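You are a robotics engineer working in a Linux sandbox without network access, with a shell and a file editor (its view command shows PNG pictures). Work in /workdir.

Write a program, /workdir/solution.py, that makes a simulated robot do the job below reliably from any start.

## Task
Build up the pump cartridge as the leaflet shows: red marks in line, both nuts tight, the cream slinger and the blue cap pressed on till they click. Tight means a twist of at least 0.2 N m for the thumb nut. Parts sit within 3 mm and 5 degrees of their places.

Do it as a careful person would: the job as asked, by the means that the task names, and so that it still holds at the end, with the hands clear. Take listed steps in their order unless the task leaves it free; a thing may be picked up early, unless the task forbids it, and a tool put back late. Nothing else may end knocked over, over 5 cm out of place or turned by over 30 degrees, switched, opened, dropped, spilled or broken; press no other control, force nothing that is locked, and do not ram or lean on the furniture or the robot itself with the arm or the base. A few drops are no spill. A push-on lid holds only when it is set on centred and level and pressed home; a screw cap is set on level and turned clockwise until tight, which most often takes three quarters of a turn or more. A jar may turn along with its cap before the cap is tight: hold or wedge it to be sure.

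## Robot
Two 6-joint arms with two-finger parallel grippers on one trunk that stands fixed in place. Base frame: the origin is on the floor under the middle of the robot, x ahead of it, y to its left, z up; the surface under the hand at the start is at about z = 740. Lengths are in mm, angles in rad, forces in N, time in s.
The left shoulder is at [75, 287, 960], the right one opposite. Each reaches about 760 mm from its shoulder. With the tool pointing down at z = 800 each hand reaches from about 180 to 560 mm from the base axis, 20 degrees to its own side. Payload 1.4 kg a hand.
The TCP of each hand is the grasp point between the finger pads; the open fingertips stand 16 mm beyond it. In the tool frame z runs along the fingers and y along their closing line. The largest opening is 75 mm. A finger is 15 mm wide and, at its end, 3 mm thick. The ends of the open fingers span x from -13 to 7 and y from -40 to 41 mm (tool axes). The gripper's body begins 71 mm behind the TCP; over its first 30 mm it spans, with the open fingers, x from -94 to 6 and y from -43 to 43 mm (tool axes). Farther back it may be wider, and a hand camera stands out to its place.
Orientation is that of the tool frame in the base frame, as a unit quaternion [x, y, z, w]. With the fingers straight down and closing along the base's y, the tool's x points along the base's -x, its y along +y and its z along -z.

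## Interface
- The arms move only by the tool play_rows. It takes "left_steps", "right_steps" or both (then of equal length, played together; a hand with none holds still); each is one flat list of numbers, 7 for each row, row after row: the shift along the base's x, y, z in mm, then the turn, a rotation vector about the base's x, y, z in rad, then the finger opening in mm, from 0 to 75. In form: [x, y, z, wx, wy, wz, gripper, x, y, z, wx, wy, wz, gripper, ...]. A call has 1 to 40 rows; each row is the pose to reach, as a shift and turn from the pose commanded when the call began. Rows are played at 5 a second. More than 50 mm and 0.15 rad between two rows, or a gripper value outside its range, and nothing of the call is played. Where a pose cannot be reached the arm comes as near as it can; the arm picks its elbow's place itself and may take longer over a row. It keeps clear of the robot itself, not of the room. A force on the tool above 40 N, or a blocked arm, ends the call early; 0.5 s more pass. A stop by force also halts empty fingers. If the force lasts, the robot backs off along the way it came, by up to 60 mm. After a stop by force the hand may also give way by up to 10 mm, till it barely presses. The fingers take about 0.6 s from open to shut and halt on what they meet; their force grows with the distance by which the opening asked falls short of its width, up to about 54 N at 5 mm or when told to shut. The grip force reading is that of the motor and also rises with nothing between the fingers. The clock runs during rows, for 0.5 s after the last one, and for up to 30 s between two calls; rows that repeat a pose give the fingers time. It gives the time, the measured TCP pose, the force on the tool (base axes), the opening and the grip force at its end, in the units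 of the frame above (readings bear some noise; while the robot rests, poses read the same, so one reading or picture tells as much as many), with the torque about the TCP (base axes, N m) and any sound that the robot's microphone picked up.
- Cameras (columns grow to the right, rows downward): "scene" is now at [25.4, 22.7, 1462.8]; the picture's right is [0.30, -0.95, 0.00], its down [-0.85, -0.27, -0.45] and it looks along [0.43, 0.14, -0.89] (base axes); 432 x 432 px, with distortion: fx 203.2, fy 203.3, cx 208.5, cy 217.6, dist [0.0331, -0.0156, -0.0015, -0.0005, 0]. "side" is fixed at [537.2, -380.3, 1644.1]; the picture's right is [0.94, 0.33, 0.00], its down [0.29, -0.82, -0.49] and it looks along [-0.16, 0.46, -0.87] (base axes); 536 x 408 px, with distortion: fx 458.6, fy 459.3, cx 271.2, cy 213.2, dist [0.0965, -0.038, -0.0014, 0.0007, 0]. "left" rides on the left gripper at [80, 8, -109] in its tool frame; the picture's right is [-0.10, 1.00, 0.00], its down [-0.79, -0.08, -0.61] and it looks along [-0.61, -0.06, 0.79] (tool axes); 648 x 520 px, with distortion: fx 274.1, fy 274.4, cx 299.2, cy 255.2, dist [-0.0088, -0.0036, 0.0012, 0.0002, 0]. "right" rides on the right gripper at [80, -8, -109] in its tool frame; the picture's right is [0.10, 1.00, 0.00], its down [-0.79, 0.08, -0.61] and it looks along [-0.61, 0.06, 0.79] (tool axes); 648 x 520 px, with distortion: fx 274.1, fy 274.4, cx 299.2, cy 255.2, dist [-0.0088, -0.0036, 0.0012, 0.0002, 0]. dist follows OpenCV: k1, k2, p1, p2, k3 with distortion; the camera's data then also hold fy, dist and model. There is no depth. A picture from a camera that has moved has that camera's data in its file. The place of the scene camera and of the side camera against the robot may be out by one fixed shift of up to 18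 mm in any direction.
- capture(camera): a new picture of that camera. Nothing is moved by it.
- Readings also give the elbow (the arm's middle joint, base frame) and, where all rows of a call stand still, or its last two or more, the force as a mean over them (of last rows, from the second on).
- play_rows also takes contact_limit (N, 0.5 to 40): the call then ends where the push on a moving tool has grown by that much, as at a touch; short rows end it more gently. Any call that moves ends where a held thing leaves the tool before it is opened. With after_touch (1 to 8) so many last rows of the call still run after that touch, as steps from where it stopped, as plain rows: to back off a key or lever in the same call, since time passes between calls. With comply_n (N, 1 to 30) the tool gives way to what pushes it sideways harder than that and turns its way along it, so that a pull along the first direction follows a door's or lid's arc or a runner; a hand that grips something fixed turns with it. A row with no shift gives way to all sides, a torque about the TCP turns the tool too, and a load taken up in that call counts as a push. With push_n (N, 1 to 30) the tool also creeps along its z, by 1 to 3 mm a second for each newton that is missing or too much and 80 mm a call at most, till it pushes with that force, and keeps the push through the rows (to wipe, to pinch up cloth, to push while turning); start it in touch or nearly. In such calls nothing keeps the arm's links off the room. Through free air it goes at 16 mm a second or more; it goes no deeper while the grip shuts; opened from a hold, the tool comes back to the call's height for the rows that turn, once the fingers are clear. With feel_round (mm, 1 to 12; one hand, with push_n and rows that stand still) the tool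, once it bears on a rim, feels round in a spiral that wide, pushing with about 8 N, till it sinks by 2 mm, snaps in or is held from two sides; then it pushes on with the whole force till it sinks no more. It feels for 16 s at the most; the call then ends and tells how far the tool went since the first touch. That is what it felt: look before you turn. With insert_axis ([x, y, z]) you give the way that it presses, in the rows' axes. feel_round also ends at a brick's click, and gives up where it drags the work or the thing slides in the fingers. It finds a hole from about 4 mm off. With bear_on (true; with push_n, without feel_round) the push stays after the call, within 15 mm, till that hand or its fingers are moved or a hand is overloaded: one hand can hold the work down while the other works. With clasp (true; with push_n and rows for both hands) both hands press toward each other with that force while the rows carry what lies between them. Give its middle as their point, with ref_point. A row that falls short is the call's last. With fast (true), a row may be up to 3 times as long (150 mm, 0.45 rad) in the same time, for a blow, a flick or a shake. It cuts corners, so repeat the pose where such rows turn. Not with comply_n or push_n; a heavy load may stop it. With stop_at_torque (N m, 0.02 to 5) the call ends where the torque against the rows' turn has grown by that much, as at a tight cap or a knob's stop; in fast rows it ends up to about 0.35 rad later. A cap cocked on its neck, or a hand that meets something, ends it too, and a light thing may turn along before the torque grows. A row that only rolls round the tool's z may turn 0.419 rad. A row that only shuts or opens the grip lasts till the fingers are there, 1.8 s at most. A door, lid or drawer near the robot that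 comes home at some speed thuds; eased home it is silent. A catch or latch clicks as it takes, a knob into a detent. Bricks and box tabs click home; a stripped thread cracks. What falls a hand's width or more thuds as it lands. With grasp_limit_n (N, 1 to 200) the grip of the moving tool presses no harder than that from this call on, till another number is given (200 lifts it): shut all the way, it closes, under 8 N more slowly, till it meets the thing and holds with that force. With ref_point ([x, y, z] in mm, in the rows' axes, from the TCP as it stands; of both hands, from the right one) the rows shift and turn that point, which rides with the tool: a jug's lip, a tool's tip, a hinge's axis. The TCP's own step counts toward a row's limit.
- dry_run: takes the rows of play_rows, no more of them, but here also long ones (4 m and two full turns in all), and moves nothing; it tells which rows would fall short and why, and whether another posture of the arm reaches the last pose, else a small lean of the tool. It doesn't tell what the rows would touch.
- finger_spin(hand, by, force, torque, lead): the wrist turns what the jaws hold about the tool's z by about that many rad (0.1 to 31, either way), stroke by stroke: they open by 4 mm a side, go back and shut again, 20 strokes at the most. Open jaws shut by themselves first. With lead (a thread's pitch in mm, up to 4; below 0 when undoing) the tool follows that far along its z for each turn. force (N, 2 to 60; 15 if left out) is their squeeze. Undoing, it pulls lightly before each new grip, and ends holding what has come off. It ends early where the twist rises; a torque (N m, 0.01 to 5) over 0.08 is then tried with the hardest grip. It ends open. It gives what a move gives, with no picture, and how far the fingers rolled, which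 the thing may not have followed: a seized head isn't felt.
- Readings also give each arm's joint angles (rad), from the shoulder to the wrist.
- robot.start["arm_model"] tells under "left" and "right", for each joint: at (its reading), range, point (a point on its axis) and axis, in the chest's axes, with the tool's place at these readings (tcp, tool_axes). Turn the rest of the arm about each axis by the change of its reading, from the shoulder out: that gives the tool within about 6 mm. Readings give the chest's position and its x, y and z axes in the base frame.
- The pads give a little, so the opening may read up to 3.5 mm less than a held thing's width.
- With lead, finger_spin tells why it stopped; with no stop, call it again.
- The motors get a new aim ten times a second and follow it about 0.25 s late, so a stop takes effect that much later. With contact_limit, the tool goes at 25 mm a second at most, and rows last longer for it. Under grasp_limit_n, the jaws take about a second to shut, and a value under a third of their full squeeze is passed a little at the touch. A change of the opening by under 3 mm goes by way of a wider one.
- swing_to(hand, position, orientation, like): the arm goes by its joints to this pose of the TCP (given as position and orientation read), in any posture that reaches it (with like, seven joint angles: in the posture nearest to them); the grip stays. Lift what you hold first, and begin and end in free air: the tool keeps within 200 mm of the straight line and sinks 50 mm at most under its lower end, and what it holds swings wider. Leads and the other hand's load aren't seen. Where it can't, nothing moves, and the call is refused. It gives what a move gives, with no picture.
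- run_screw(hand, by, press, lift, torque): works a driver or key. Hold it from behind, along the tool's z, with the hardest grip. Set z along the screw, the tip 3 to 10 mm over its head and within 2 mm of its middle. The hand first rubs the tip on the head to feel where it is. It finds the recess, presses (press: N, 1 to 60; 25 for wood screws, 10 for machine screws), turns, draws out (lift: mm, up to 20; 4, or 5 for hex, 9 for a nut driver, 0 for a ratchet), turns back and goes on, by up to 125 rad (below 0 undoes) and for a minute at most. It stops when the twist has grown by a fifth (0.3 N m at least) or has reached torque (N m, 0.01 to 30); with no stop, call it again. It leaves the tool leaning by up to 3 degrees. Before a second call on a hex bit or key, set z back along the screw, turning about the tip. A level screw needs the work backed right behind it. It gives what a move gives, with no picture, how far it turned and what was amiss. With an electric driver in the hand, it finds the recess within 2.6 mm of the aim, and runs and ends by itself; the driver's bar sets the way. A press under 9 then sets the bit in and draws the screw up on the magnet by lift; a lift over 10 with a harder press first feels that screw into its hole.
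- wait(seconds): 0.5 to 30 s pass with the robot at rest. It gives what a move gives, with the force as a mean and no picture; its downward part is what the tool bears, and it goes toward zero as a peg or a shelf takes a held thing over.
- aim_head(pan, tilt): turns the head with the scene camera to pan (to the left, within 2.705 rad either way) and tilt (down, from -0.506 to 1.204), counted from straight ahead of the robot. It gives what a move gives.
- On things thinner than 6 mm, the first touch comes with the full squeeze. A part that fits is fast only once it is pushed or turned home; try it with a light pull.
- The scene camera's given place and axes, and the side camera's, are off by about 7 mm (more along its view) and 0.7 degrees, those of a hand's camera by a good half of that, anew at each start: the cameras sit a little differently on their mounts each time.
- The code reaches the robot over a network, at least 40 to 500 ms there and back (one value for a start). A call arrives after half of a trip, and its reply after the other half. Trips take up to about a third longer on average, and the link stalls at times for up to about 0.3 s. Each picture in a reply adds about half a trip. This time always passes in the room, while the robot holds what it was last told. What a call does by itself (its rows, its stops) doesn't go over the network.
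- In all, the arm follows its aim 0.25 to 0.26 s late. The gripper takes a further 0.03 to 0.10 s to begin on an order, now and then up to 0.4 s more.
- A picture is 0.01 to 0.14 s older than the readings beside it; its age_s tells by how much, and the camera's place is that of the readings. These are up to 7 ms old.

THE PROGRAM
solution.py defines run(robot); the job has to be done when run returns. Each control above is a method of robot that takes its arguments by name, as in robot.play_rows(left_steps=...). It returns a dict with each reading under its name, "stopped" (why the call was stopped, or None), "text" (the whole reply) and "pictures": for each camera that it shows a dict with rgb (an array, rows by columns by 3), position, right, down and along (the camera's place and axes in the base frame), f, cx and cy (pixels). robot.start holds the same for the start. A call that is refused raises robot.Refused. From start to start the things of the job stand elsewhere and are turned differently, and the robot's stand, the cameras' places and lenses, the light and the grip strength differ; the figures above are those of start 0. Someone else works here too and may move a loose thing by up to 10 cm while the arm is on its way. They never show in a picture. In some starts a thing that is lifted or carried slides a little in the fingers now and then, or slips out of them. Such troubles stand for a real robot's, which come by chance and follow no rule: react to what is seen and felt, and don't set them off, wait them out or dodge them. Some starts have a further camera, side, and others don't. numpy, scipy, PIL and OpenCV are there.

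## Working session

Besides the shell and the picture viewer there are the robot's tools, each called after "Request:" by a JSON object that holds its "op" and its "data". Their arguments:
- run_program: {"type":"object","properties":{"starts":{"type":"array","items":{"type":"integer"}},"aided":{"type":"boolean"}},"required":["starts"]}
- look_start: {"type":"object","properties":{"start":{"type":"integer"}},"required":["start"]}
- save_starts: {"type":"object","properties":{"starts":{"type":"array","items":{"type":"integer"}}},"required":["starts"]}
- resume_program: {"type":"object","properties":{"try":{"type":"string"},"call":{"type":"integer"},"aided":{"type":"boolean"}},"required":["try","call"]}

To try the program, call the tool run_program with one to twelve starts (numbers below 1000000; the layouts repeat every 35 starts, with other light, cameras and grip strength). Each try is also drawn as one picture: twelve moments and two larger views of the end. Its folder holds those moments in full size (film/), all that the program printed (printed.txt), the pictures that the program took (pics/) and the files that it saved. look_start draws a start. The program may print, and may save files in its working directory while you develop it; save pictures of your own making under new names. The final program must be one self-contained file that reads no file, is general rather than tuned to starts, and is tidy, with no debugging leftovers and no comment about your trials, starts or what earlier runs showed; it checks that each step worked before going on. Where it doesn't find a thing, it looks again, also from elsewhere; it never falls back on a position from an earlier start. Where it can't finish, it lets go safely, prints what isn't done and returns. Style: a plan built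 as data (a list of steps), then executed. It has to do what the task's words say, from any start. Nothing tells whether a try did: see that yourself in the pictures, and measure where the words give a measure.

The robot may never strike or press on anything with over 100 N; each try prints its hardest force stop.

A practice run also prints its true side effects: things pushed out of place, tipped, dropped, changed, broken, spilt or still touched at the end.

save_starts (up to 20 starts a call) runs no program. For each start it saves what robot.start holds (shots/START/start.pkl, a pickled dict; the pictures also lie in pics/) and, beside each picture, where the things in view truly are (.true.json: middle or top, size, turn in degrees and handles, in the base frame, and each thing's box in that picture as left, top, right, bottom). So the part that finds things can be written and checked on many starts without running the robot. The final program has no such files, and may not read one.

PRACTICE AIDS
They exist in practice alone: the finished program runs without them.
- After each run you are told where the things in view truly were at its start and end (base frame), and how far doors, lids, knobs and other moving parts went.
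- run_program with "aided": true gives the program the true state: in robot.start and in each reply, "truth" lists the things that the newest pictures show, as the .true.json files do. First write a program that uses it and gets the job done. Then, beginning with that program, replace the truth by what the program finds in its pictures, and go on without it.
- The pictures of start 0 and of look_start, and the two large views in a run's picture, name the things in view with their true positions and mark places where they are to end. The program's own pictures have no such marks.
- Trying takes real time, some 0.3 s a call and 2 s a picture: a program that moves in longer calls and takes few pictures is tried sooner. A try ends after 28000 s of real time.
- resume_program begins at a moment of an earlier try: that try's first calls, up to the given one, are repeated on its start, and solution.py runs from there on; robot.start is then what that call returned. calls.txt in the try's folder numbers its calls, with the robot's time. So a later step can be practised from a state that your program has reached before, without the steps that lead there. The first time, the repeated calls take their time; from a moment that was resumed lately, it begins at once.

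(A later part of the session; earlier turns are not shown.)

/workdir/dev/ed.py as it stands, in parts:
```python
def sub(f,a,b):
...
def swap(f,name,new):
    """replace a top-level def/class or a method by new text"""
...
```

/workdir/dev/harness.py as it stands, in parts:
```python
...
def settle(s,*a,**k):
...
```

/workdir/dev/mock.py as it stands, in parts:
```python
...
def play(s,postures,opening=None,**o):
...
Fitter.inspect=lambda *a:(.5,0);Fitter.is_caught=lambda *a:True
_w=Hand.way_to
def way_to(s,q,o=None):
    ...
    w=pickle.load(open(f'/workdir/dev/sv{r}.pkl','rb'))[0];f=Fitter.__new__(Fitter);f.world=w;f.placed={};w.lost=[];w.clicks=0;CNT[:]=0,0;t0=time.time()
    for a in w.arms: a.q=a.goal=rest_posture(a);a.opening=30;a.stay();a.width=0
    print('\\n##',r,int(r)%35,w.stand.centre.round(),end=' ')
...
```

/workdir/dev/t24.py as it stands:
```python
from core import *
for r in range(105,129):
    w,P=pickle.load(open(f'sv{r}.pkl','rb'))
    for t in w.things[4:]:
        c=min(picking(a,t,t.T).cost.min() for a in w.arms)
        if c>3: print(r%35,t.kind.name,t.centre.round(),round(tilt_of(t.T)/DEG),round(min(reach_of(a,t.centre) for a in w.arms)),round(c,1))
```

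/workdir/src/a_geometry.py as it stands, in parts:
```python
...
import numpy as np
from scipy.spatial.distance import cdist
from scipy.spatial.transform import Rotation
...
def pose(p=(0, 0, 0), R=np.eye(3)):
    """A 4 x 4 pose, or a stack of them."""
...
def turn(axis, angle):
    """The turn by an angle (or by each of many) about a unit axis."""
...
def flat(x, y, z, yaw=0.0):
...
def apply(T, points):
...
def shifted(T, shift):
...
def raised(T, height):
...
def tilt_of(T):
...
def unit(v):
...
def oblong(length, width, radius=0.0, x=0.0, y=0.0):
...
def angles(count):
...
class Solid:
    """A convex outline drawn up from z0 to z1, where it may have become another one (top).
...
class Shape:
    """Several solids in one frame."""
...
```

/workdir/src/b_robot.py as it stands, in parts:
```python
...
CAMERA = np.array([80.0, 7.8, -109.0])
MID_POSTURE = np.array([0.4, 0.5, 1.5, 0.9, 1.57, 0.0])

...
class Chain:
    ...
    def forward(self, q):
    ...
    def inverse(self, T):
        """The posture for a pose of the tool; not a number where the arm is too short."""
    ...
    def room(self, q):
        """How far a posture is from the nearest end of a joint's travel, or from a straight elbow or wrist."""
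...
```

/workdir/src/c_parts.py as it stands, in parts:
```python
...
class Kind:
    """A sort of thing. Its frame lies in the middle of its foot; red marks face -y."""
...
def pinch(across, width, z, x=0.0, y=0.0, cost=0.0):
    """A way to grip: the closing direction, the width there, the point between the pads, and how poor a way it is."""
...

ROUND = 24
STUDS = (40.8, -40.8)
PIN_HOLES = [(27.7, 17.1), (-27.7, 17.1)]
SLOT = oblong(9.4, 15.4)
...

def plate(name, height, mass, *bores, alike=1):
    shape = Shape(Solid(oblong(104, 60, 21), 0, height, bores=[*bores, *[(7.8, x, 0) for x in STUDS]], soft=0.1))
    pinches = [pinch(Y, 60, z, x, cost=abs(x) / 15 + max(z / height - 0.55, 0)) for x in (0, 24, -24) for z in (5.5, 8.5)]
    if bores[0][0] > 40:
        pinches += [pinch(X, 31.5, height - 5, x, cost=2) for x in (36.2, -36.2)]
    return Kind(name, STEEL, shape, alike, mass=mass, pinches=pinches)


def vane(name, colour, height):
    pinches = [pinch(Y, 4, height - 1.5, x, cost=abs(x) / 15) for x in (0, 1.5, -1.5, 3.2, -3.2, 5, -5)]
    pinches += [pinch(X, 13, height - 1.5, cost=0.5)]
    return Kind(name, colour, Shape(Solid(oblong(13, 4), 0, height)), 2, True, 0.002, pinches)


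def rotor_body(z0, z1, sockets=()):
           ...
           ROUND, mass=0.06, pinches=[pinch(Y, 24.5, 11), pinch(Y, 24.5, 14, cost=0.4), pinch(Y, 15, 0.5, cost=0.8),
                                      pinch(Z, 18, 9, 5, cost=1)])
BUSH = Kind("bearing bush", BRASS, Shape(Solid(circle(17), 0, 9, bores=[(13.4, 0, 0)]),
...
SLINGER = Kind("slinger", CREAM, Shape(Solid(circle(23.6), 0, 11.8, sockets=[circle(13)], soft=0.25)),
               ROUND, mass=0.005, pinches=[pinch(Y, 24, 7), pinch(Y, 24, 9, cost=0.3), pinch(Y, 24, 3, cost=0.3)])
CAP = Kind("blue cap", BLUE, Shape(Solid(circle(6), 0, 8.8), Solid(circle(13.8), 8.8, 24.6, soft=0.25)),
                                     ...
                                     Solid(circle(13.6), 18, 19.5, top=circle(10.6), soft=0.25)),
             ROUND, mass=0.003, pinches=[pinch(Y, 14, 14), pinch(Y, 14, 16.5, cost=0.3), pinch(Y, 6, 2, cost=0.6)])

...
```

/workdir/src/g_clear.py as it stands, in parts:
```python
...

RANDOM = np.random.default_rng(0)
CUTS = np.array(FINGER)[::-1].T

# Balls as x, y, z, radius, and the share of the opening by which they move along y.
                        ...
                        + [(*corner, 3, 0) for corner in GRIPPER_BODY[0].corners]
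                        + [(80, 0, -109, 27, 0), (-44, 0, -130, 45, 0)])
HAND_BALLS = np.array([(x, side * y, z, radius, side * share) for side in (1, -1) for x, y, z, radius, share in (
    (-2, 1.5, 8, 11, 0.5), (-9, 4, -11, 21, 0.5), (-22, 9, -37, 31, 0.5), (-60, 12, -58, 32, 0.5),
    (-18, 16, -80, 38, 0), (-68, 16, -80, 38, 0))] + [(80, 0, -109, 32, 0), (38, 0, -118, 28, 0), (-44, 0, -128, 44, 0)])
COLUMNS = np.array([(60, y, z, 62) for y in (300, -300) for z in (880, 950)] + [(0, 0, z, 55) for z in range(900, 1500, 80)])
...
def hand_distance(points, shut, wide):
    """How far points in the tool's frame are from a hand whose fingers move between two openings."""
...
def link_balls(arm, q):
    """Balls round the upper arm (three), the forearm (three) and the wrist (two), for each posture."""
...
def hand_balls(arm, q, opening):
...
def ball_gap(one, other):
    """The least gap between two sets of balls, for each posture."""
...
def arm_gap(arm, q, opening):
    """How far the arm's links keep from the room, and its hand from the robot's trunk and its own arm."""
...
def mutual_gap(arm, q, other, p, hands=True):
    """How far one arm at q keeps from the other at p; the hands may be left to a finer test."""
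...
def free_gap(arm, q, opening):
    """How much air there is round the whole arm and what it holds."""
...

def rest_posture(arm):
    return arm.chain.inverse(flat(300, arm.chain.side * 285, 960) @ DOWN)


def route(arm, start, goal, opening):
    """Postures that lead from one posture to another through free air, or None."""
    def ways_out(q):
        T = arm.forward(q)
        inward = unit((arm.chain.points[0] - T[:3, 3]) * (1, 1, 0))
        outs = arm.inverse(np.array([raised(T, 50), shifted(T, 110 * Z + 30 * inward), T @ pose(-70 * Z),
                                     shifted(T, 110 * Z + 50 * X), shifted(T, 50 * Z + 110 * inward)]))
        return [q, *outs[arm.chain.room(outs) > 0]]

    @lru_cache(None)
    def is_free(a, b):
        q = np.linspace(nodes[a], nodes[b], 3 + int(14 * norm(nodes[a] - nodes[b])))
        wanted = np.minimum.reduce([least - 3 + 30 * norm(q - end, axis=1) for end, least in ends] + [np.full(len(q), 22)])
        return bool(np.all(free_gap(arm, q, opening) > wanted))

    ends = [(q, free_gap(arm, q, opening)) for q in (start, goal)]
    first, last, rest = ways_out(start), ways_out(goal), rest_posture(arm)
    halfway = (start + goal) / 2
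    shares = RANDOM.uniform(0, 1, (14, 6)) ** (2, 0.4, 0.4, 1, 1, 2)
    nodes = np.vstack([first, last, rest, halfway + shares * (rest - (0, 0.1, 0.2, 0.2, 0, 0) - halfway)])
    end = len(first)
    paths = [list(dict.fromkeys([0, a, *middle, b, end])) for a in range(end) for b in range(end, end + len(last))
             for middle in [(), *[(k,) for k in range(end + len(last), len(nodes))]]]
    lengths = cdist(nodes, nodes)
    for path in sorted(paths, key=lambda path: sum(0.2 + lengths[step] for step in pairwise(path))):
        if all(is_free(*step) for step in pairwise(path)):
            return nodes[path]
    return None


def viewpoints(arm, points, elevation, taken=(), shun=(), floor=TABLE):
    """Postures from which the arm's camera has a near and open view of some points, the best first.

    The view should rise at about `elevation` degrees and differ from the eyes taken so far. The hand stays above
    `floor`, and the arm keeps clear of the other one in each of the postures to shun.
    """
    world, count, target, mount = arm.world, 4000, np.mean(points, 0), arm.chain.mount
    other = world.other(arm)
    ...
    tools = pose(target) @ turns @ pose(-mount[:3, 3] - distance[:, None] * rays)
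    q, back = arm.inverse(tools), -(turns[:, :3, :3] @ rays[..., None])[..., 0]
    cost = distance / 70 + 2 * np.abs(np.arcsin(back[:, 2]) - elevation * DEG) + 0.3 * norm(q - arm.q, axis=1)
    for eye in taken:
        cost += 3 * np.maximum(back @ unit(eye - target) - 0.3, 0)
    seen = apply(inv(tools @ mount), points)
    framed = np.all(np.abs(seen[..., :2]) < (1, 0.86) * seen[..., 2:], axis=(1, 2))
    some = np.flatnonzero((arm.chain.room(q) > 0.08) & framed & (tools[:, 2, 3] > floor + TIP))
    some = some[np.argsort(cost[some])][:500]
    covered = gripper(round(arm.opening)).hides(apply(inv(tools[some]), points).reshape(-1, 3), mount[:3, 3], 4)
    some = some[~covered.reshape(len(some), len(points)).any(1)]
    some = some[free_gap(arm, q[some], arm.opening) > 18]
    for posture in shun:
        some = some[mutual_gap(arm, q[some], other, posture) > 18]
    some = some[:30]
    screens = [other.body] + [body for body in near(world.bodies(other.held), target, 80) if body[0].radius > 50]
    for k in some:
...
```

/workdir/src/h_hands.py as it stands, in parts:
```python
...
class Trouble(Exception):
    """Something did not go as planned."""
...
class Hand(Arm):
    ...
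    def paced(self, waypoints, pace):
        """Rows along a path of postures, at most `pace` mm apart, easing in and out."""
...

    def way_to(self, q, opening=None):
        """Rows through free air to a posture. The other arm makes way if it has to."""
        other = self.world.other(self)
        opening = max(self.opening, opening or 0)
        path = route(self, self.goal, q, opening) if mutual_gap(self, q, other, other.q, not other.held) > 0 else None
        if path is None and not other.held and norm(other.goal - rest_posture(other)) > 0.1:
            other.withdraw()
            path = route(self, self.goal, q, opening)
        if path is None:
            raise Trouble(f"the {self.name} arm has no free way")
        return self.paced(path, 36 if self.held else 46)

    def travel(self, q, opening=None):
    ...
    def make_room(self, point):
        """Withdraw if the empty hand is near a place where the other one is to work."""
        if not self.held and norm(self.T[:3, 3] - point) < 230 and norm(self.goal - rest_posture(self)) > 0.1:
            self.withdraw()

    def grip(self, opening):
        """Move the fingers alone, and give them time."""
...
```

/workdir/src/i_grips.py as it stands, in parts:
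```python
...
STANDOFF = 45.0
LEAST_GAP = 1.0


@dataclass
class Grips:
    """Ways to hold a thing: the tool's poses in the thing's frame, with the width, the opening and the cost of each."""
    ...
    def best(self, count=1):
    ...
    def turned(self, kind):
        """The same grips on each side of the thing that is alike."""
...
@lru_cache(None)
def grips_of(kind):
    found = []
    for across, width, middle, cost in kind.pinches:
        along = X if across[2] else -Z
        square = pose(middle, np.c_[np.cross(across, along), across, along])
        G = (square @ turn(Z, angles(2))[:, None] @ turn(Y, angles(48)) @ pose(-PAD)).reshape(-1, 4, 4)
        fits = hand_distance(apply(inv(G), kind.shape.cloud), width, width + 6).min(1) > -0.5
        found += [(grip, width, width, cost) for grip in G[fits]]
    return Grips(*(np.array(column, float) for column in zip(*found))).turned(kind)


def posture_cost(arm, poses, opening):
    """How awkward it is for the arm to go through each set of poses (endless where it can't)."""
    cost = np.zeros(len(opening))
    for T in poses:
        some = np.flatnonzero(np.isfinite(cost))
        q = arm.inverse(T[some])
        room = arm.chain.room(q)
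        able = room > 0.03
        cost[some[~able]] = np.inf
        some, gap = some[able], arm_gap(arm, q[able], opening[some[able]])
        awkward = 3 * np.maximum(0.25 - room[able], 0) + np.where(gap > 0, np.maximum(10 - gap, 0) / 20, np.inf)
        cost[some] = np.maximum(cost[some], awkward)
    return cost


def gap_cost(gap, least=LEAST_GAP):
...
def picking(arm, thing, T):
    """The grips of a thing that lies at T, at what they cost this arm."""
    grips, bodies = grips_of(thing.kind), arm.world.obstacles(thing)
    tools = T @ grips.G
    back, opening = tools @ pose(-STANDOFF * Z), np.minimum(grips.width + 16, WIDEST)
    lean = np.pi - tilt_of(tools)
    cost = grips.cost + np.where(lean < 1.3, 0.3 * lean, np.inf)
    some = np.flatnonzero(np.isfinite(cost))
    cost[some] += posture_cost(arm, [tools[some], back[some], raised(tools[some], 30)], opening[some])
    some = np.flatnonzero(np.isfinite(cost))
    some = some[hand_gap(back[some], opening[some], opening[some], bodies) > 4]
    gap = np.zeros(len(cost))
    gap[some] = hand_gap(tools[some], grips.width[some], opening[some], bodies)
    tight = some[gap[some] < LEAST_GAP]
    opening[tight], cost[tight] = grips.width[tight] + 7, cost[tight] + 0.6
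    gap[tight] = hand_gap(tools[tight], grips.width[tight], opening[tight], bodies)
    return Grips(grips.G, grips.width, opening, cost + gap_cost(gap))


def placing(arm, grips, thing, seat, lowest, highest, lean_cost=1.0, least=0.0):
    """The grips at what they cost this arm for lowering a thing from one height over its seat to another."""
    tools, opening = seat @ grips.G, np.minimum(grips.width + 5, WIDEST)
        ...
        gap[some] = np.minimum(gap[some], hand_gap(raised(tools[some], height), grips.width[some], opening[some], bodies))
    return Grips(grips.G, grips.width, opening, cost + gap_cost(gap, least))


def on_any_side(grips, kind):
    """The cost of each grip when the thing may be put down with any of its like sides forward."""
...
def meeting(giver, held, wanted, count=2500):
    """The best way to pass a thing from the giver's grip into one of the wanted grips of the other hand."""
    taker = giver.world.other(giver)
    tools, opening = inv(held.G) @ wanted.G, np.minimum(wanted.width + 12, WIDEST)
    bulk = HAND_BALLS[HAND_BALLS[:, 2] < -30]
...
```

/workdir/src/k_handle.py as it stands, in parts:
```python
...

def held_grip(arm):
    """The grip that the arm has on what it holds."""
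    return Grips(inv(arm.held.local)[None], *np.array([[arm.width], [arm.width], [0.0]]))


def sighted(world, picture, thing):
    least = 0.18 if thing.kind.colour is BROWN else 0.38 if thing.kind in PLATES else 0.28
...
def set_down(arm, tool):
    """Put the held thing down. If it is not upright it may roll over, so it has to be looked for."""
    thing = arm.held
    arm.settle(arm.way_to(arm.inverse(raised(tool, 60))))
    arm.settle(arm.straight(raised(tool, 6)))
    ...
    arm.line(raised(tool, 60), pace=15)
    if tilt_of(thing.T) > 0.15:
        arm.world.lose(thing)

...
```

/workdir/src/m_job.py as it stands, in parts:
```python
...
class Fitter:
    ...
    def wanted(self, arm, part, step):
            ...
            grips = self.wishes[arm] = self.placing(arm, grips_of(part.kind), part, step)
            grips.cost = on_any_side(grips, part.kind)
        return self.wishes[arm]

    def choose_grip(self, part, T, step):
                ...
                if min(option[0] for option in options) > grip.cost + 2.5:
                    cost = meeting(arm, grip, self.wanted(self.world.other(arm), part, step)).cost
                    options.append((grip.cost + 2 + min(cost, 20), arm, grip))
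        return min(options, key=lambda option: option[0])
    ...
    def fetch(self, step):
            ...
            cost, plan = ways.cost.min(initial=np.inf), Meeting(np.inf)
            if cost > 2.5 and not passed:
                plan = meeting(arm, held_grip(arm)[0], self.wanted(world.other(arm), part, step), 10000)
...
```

View /workdir/v/a.png

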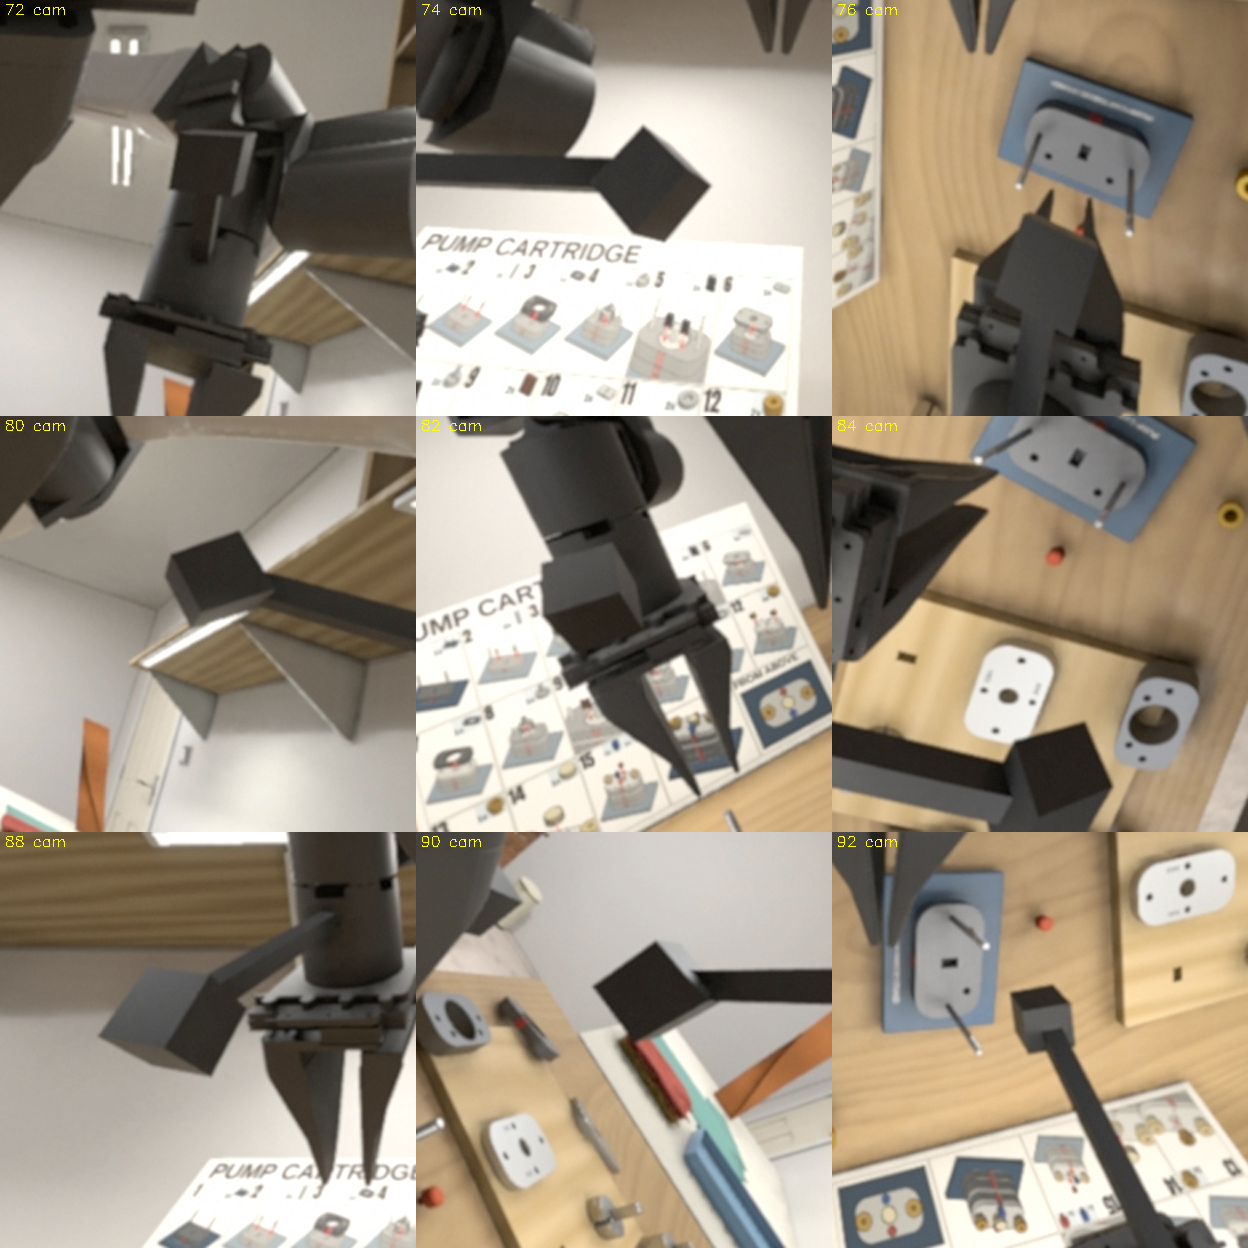

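```bash
cd /workdir/dev; cat > e2.py <<'E'
from ed import *
sub('a','from scipy.spatial.distance','from scipy.sparse.csgraph import dijkstra\nfrom scipy.spatial.distance')
sub('g','''                        + [(80, 0, -109, 27, 0), (-44, 0, -130, 45, 0)])''','''                        + [(x, y, z, 1, 0) for x, z in CAMERA_BOX for y in (-21, 0, 21)]
                        + [(88, y, -120, 13, 0) for y in (-9, 9)] + [(x, 0, -120, 13, 0) for x in (10, 35, 60)]
                        + [(-44, 0, -130, 45, 0)])''')
sub('g','[(80, 0, -109, 32, 0), (38,','[(88, 0, -120, 29, 0), (38,')
sub('b','MID_POSTURE =','CAMERA_BOX = [(70, -118), (91, -102), (107, -122), (86, -138)]\nMID_POSTURE =')
swap('g','rest_posture','''
def rest_posture(arm):
    return arm.chain.inverse(flat(300, arm.chain.side * 285, 960) @ DOWN)
''')
sub('g','RANDOM = np.random.default_rng(0)\n','RANDOM = np.random.default_rng(0)\nRAISED_POSTURE = np.array([0, -0.5, 1.5, 1.3, 1.57, 0])\n')
swap('g','route','''
def route(arm, start, goal, opening):
    """Postures that lead from one posture to another through free air, or None."""
    def ways_out(q):
        T = arm.forward(q)
        inward = unit((arm.chain.points[0] - T[:3, 3]) * (1, 1, 0))
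        return arm.inverse(np.array([raised(T, 50), shifted(T, 110 * Z + 30 * inward), T @ pose(-70 * Z),
                                     shifted(T, 110 * Z + 50 * X), shifted(T, 50 * Z + 110 * inward)]))

    def is_free(q):
        wanted = np.min([least - 3 + 30 * norm(q - end, axis=1) for end, least in ends], axis=0, initial=22)
        return free_gap(arm, q, opening) > wanted

    ends = [(q, free_gap(arm, q, opening)) for q in (start, goal)]
    rest, halfway = rest_posture(arm), (start + goal) / 2
    shares = RANDOM.uniform(0, 1, (14, 6)) ** (2, 0.4, 0.4, 1, 1, 2)
    stops = np.vstack([ways_out(start), ways_out(goal), rest, halfway + shares * (rest - (0, 0.1, 0.2, 0.2, 0, 0) - halfway)])
    for count in (0, 200):
        more = RANDOM.choice([start, goal, RAISED_POSTURE], count) + RANDOM.normal(0, 1, (count, 6)) * RANDOM.uniform(0.1, 0.5, (count, 1))
        stops = np.r_[stops, more][arm.chain.room(np.r_[stops, more]) > 0]
        nodes = np.vstack([start, goal, stops[is_free(stops)]])
        lengths, open_legs = cdist(nodes, nodes) + 0.2, set()
        for _ in range(400):
            before, path = dijkstra(lengths, indices=1, return_predecessors=True)[1], [0]
            if before[0] < 0:
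                break
            while path[-1] != 1:
                path.append(before[path[-1]])
            for a, b in pairwise(path):
                if (a, b) not in open_legs and not is_free(np.linspace(nodes[a], nodes[b], 1 + int(14 * lengths[a, b]))).all():
                    lengths[a, b] = lengths[b, a] = 0
                    break
                open_legs.add((a, b))
            else:
                return nodes[path]
    return None
''')
sub('g','some = some[np.argsort(cost[some])][:500]','some = some[np.argsort(cost[some])]')
swap('h','Hand.way_to','''
    def way_to(self, q, opening=None):
        """Rows through free air to a posture. The other arm makes way if it has to."""
        other = self.world.other(self)
        for posture in [other.goal] + [rest_posture(other), RAISED_POSTURE] * (not other.held):
            if mutual_gap(self, q, other, posture, not other.held) > (-5 if other.held else 12):
                other.withdraw(posture)
                path = route(self, self.goal, q, max(self.opening, opening or 0))
                if path is not None:
                    return self.paced(path, 36 if self.held else 46)
        raise Trouble(f"the {self.name} arm has no free way")
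''')
swap('h','Hand.withdraw','''
    def withdraw(self, q=None):
        """Go to a posture of rest."""
        q = rest_posture(self) if q is None else q
        if norm(q - self.goal) > 0.1:
            path = route(self, self.goal, q, self.opening)
            if path is None and q is RAISED_POSTURE:
                raise Trouble(f"the {self.name} arm is hemmed in")
            self.withdraw(RAISED_POSTURE) if path is None else self.play(self.paced(path, 46))
''')
sub('h',' and norm(self.goal - rest_posture(self)) > 0.1:',':')
sub('i','''        some, gap = some[able], arm_gap(arm, q[able], opening[some[able]])
''','''        some, q = some[able], q[able]
        gap = np.minimum(arm_gap(arm, q, opening[some]), ball_gap(hand_balls(arm, q, 40), far_links) - 35)
''')
sub('i','''    cost = np.zeros(len(opening))
''','''    cost, far_links = np.zeros(len(opening)), link_balls(arm.world.other(arm), RAISED_POSTURE)
''')
swap('i','grips_of','''
@lru_cache(None)
def grips_of(kind):
    found = []
    for across, width, middle, cost in kind.pinches:
        along = X if across[2] else -Z
        square = pose(middle, np.c_[np.cross(across, along), across, along])
        G = (square @ turn(Z, angles(2))[:, None] @ turn(Y, LEANS) @ pose(-PAD)).reshape(-1, 4, 4)
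        fits, roomy = (hand_distance(apply(inv(G), kind.shape.cloud), width, width + more).min(1) > -0.5 for more in (6, 16))
        found += [(grip, width, min(width + (16 if wide else 7), WIDEST), cost) for grip, wide in zip(G[fits], roomy[fits])]
    return Grips(*(np.array(column, float) for column in zip(*found))).turned(kind)
''')
sub('i','LEAST_GAP = 1.0\n','LEAST_GAP = 1.0\nLEANS = np.r_[angles(48), -np.array([41, 48, 49.5, 51, 54, 55.5, 57.5]) * DEG]  # finest for the farthest reach\n')
sub('i','tools @ pose(-STANDOFF * Z), np.minimum(grips.width + 16, WIDEST)','tools @ pose(-STANDOFF * Z), grips.opening.copy()')
sub('i','inv(held.G) @ wanted.G, np.minimum(wanted.width + 12, WIDEST)','inv(held.G) @ wanted.G, np.minimum(wanted.width + 12, wanted.opening)')
sub('i','Grips(grips.G, grips.width, opening, cost + gap_cost(gap, least))','Grips(grips.G, grips.width, grips.opening, cost + gap_cost(gap, least))')
swap('c','plate','''
def plate(name, height, mass, *bores, alike=1):
    shape = Shape(Solid(oblong(104, 60, 21), 0, height, bores=[*bores, *[(7.8, x, 0) for x in STUDS]], soft=0.1))
    pinches = [pinch(Y, 60, z, x, cost=abs(x) / 15 + max(z / height - 0.55, 0)) for x in (0, 24, -24) for z in (5.5, 8.5)]
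    pinches += [pinch(Y, 59.9, z, x, cost=MAKESHIFT) for x in (34, -34) for z in (5.5, 8.5, height - 1)]
    if bores[0][0] > 40:
        pinches += [pinch(X, 31.5, height - 5, x, cost=2) for x in (36.2, -36.2)]
    else:
        pinches += [pinch(X, 47.5, height - 0.5, x, y, cost=MAKESHIFT) for x in (28.25, -28.25) for y in (1, -1)]
    return Kind(name, STEEL, shape, alike, mass=mass, pinches=pinches)
''')
sub('c','''    pinches += [pinch(X, 13, height - 1.5, cost=0.5)]
''','''    pinches += [pinch(X, 13, height - 1.5, cost=0.5)]
    pinches += [pinch(rot(a * Z) @ X, 13 * np.cos(a) + 4 * abs(np.sin(a)), height - 2, cost=MAKESHIFT)
                for a in np.array([20, 38, 62, -20, -38, -62]) * DEG]
''')
sub('c','ROUND = 24\n','ROUND = 24\nMAKESHIFT = 6.0  # the cost of a grip that is only good for bringing a part nearer\n')
sub('c','pinch(Y, 24, 9, cost=0.3), pinch(Y, 24, 3, cost=0.3)]','pinch(Y, 24, 9, cost=0.3), pinch(Y, 24, 3, cost=0.3),\n                                            pinch(Y, 24, 12.5, cost=1.5)]')
sub('c','pinch(Z, 18, 9, 5, cost=1)]','pinch(Z, 18, 9, 5, cost=1), pinch(Y, 24.5, 17.5, cost=1.5)]')
sub('c','pinch(Y, 6, 2, cost=0.6)]','pinch(Y, 6, 2, cost=0.6),\n                                          pinch(Y, 14, 19, cost=1.5)]')
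swap('k','held_grip','''
def held_grip(arm):
    """The grip that the arm has on what it holds."""
    sound = any(width == arm.width and cost < MAKESHIFT for _, width, _, cost in arm.held.kind.pinches)
    return Grips(inv(arm.held.local)[None], *np.array([[arm.width], [arm.width], [0.0 if sound else np.inf]]))
''')
sub('m','if cost > 2.5 and not passed:','if cost > 2.5 and not passed and len(held_grip(arm).best()):')
sub('m','''            grips.cost = on_any_side(grips, part.kind)
''','''            grips.cost = np.where(grips_of(part.kind).cost < MAKESHIFT, on_any_side(grips, part.kind), np.inf)
''')
sub('m','''                    cost = meeting(arm, grip, self.wanted(self.world.other(arm), part, step)).cost
''','''                    wanted = self.wanted(self.world.other(arm), part, step)
                    cost = meeting(arm, grip, wanted).cost if grip.cost < MAKESHIFT else np.inf
''')
sub('k','''    thing = arm.held
    arm.settle(arm.way_to(arm.inverse(raised(tool, 60))))''','''    thing, sure = arm.held, len(held_grip(arm).best())
    arm.settle(arm.way_to(arm.inverse(raised(tool, 60))))''')
sub('k','if tilt_of(thing.T) > 0.15:','if tilt_of(thing.T) > 0.15 or not sure:')
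E
python3 e2.py; python3 t24.py > /tmp/a.txt & python3 mock.py 120 112 119 > /tmp/b.txt 2>&1; wait;  cat /tmp/a.txt /tmp/b.txt | sed 's/np.float64//g; s/array//g'
```

```text
3 short vane [681.  -5. 747.] 0 688 6.3
4 middle plate [723. 577. 752.] 12 718 inf
6 red valve [ 758. -133.  749.] 0 718 inf
9 end cover [575. 492. 751.] 16 550 6.1
12 end cover [578. 457. 751.] 12 541 6.1
14 short vane [714. -89. 747.] 0 688 6.9
15 slinger [704. -47. 745.] 0 692 3.3
16 thin stator ring [657. 658. 761.] 5 696 inf
20 middle plate [614. 570. 744.] 0 617 6.7
23 middle plate [624. 628. 759.] 2 652 6.3
23 slinger [697. -18. 745.] 0 697 3.3

## 120 15 [612. 283. 796.] l60 set_down l60 GAVE UP there is no place to put the end cover down [612. 283. 796.] |1 set_down LOSE l6 |2 l6 |3 l60 set_down l60 |4 l14 |5 l4 |6 l4 |8 l32 |9 l12 |10 l4 set_down l4 set_down l4 set_down l4 set_down l4 set_down l4 set_down GAVE UP no grip was found from which the short vane can be fitted |11 l4 set_down l4 |12 l60 |13 l18 |14 l18 |15 l24 |16 l24 |17 l24 |18 r24 set_down l24 |19 r14 set_down l14 set_down l14 set_down l14 set_down l14 set_down l14 set_down GAVE UP no grip was found from which the blue cap can be fitted |20 l14 [ 514. 1699.] 133

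## 112 7 [642.  76. 796.] l60 set_down slide_stand l6 slide_stand r60 [342.  89. 795.] |1 r6 |2 r6 |3 l60 |4 l14 |5 r4 |6 r4 |7 l60 |8 l60 |9 l12 |10 r4 |11 r4 |12 l60 |13 r18 |14 r18 |15 r24 |16 r24 |17 r24 |18 r24 |19 r14 |20 r14 set_down l14 [ 410. 1386.] 60

## 119 14 [615.  78. 796.] l24 set_down slide_stand l6 slide_stand l60 [375.  65. 795.] |1 r6 |2 r6 |3 l60 |4 l8 |5 r4 |6 r4 |7 l60 |8 l60 |9 l12 |10 l4 |11 r14 set_down LOSE l4 |12 l60 |13 r18 |14 r18 |15 l24 |16 r24 |17 l24 |18 r24 |19 r14 set_down l14 |20 l14 [ 411. 1398.] 72
```

```bash
cd /workdir; ls; ls src dev; wc -l src/*.py; cat dev/x_full.py; cat solution.py
```

```text
dev
pics
runs
shots
solution.py
src
start0
v
dev:
007_start0.fit
007_start0.obs
007_start26.fit
007_start26.obs
__pycache__
a.log
cal.pkl
core.py
e1.py
e2.py
ed.py
harness.py
lib0.py
lib1.py
mock.py
mont.py
show.py
survey_sol.py
sv105.pkl
sv106.pkl
sv107.pkl
sv108.pkl
sv109.pkl
sv110.pkl
sv111.pkl
sv112.pkl
sv113.pkl
sv114.pkl
sv115.pkl
sv116.pkl
sv117.pkl
sv118.pkl
sv119.pkl
sv120.pkl
sv121.pkl
sv122.pkl
sv123.pkl
sv124.pkl
sv125.pkl
sv126.pkl
sv127.pkl
sv128.pkl
t1.py
t10.py
t11.py
t12.py
t13.py
t14.py
t15.py
t16.py
t17.py
t18.py
t19.py
t2.py
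t20.py
t21.py
t22.py
t23.py
t24.py
t3.py
t4.py
t5.py
t6.py
t7.py
t8.py
t9.py
vis0.py
x1.py
x_full.py

src:
a_geometry.py
b_robot.py
c_parts.py
d_vision.py
e_world.py
f_find.py
g_clear.py
h_hands.py
i_grips.py
j_survey.py
k_handle.py
m_job.py
z_run.py
   255 src/a_geometry.py
   116 src/b_robot.py
   144 src/c_parts.py
   175 src/d_vision.py
   237 src/e_world.py
   216 src/f_find.py
   190 src/g_clear.py
   167 src/h_hands.py
   166 src/i_grips.py
   198 src/j_survey.py
   186 src/k_handle.py
   436 src/m_job.py
    16 src/z_run.py
  2502 total
ATTEMPTS=4;LIMIT[0]=4200
def main(robot):
    f=Fitter(robot);w=f.world
    f.persist(f.survey);say('found',len(w.things),[(t.kind.name,round(t.merit,2)) for t in w.things if t.merit<.4]);checkpoint(f,'survey')
    try: f.persist(f.bring_stand_near)
    except Trouble as e: say('GAVE UP stand',e)
    checkpoint(f,'stand')
    for k,st in enumerate(PLAN):
        try:
            if st.on is STAND or any(t.fitted for t in w.all(st.on)): f.persist(f.carry_out,st)
        except TimeUp: raise
        except Exception as e:
            say('GAVE UP',st.kind.name,repr(e))
            if not isinstance(e,Trouble): traceback.print_exc(file=LOG)
            if st.kind in PLATES: break
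            with suppress(Trouble): f.recover()
        checkpoint(f,f'{k+1} {st.kind.name}')
    f.persist(f.leave)
    for p in range(2):
        by_nearness(w,w.stand.centre)[0].look_at(ring(w.stand.centre+40*Z,100),(25,65)[p]);say('END',[(t['name'].split()[-1],) for t in TRUTH.get('now',[])].__len__(),truth(None))
run=guarded(main)
import sys;sys.path.insert(0,'/workdir/dev')
import core
for f in ('harness','x1'): exec(compile(open(f'/workdir/dev/{f}.py').read(),f'/workdir/dev/{f}.py','exec'),core.__dict__)
run=core.run
```

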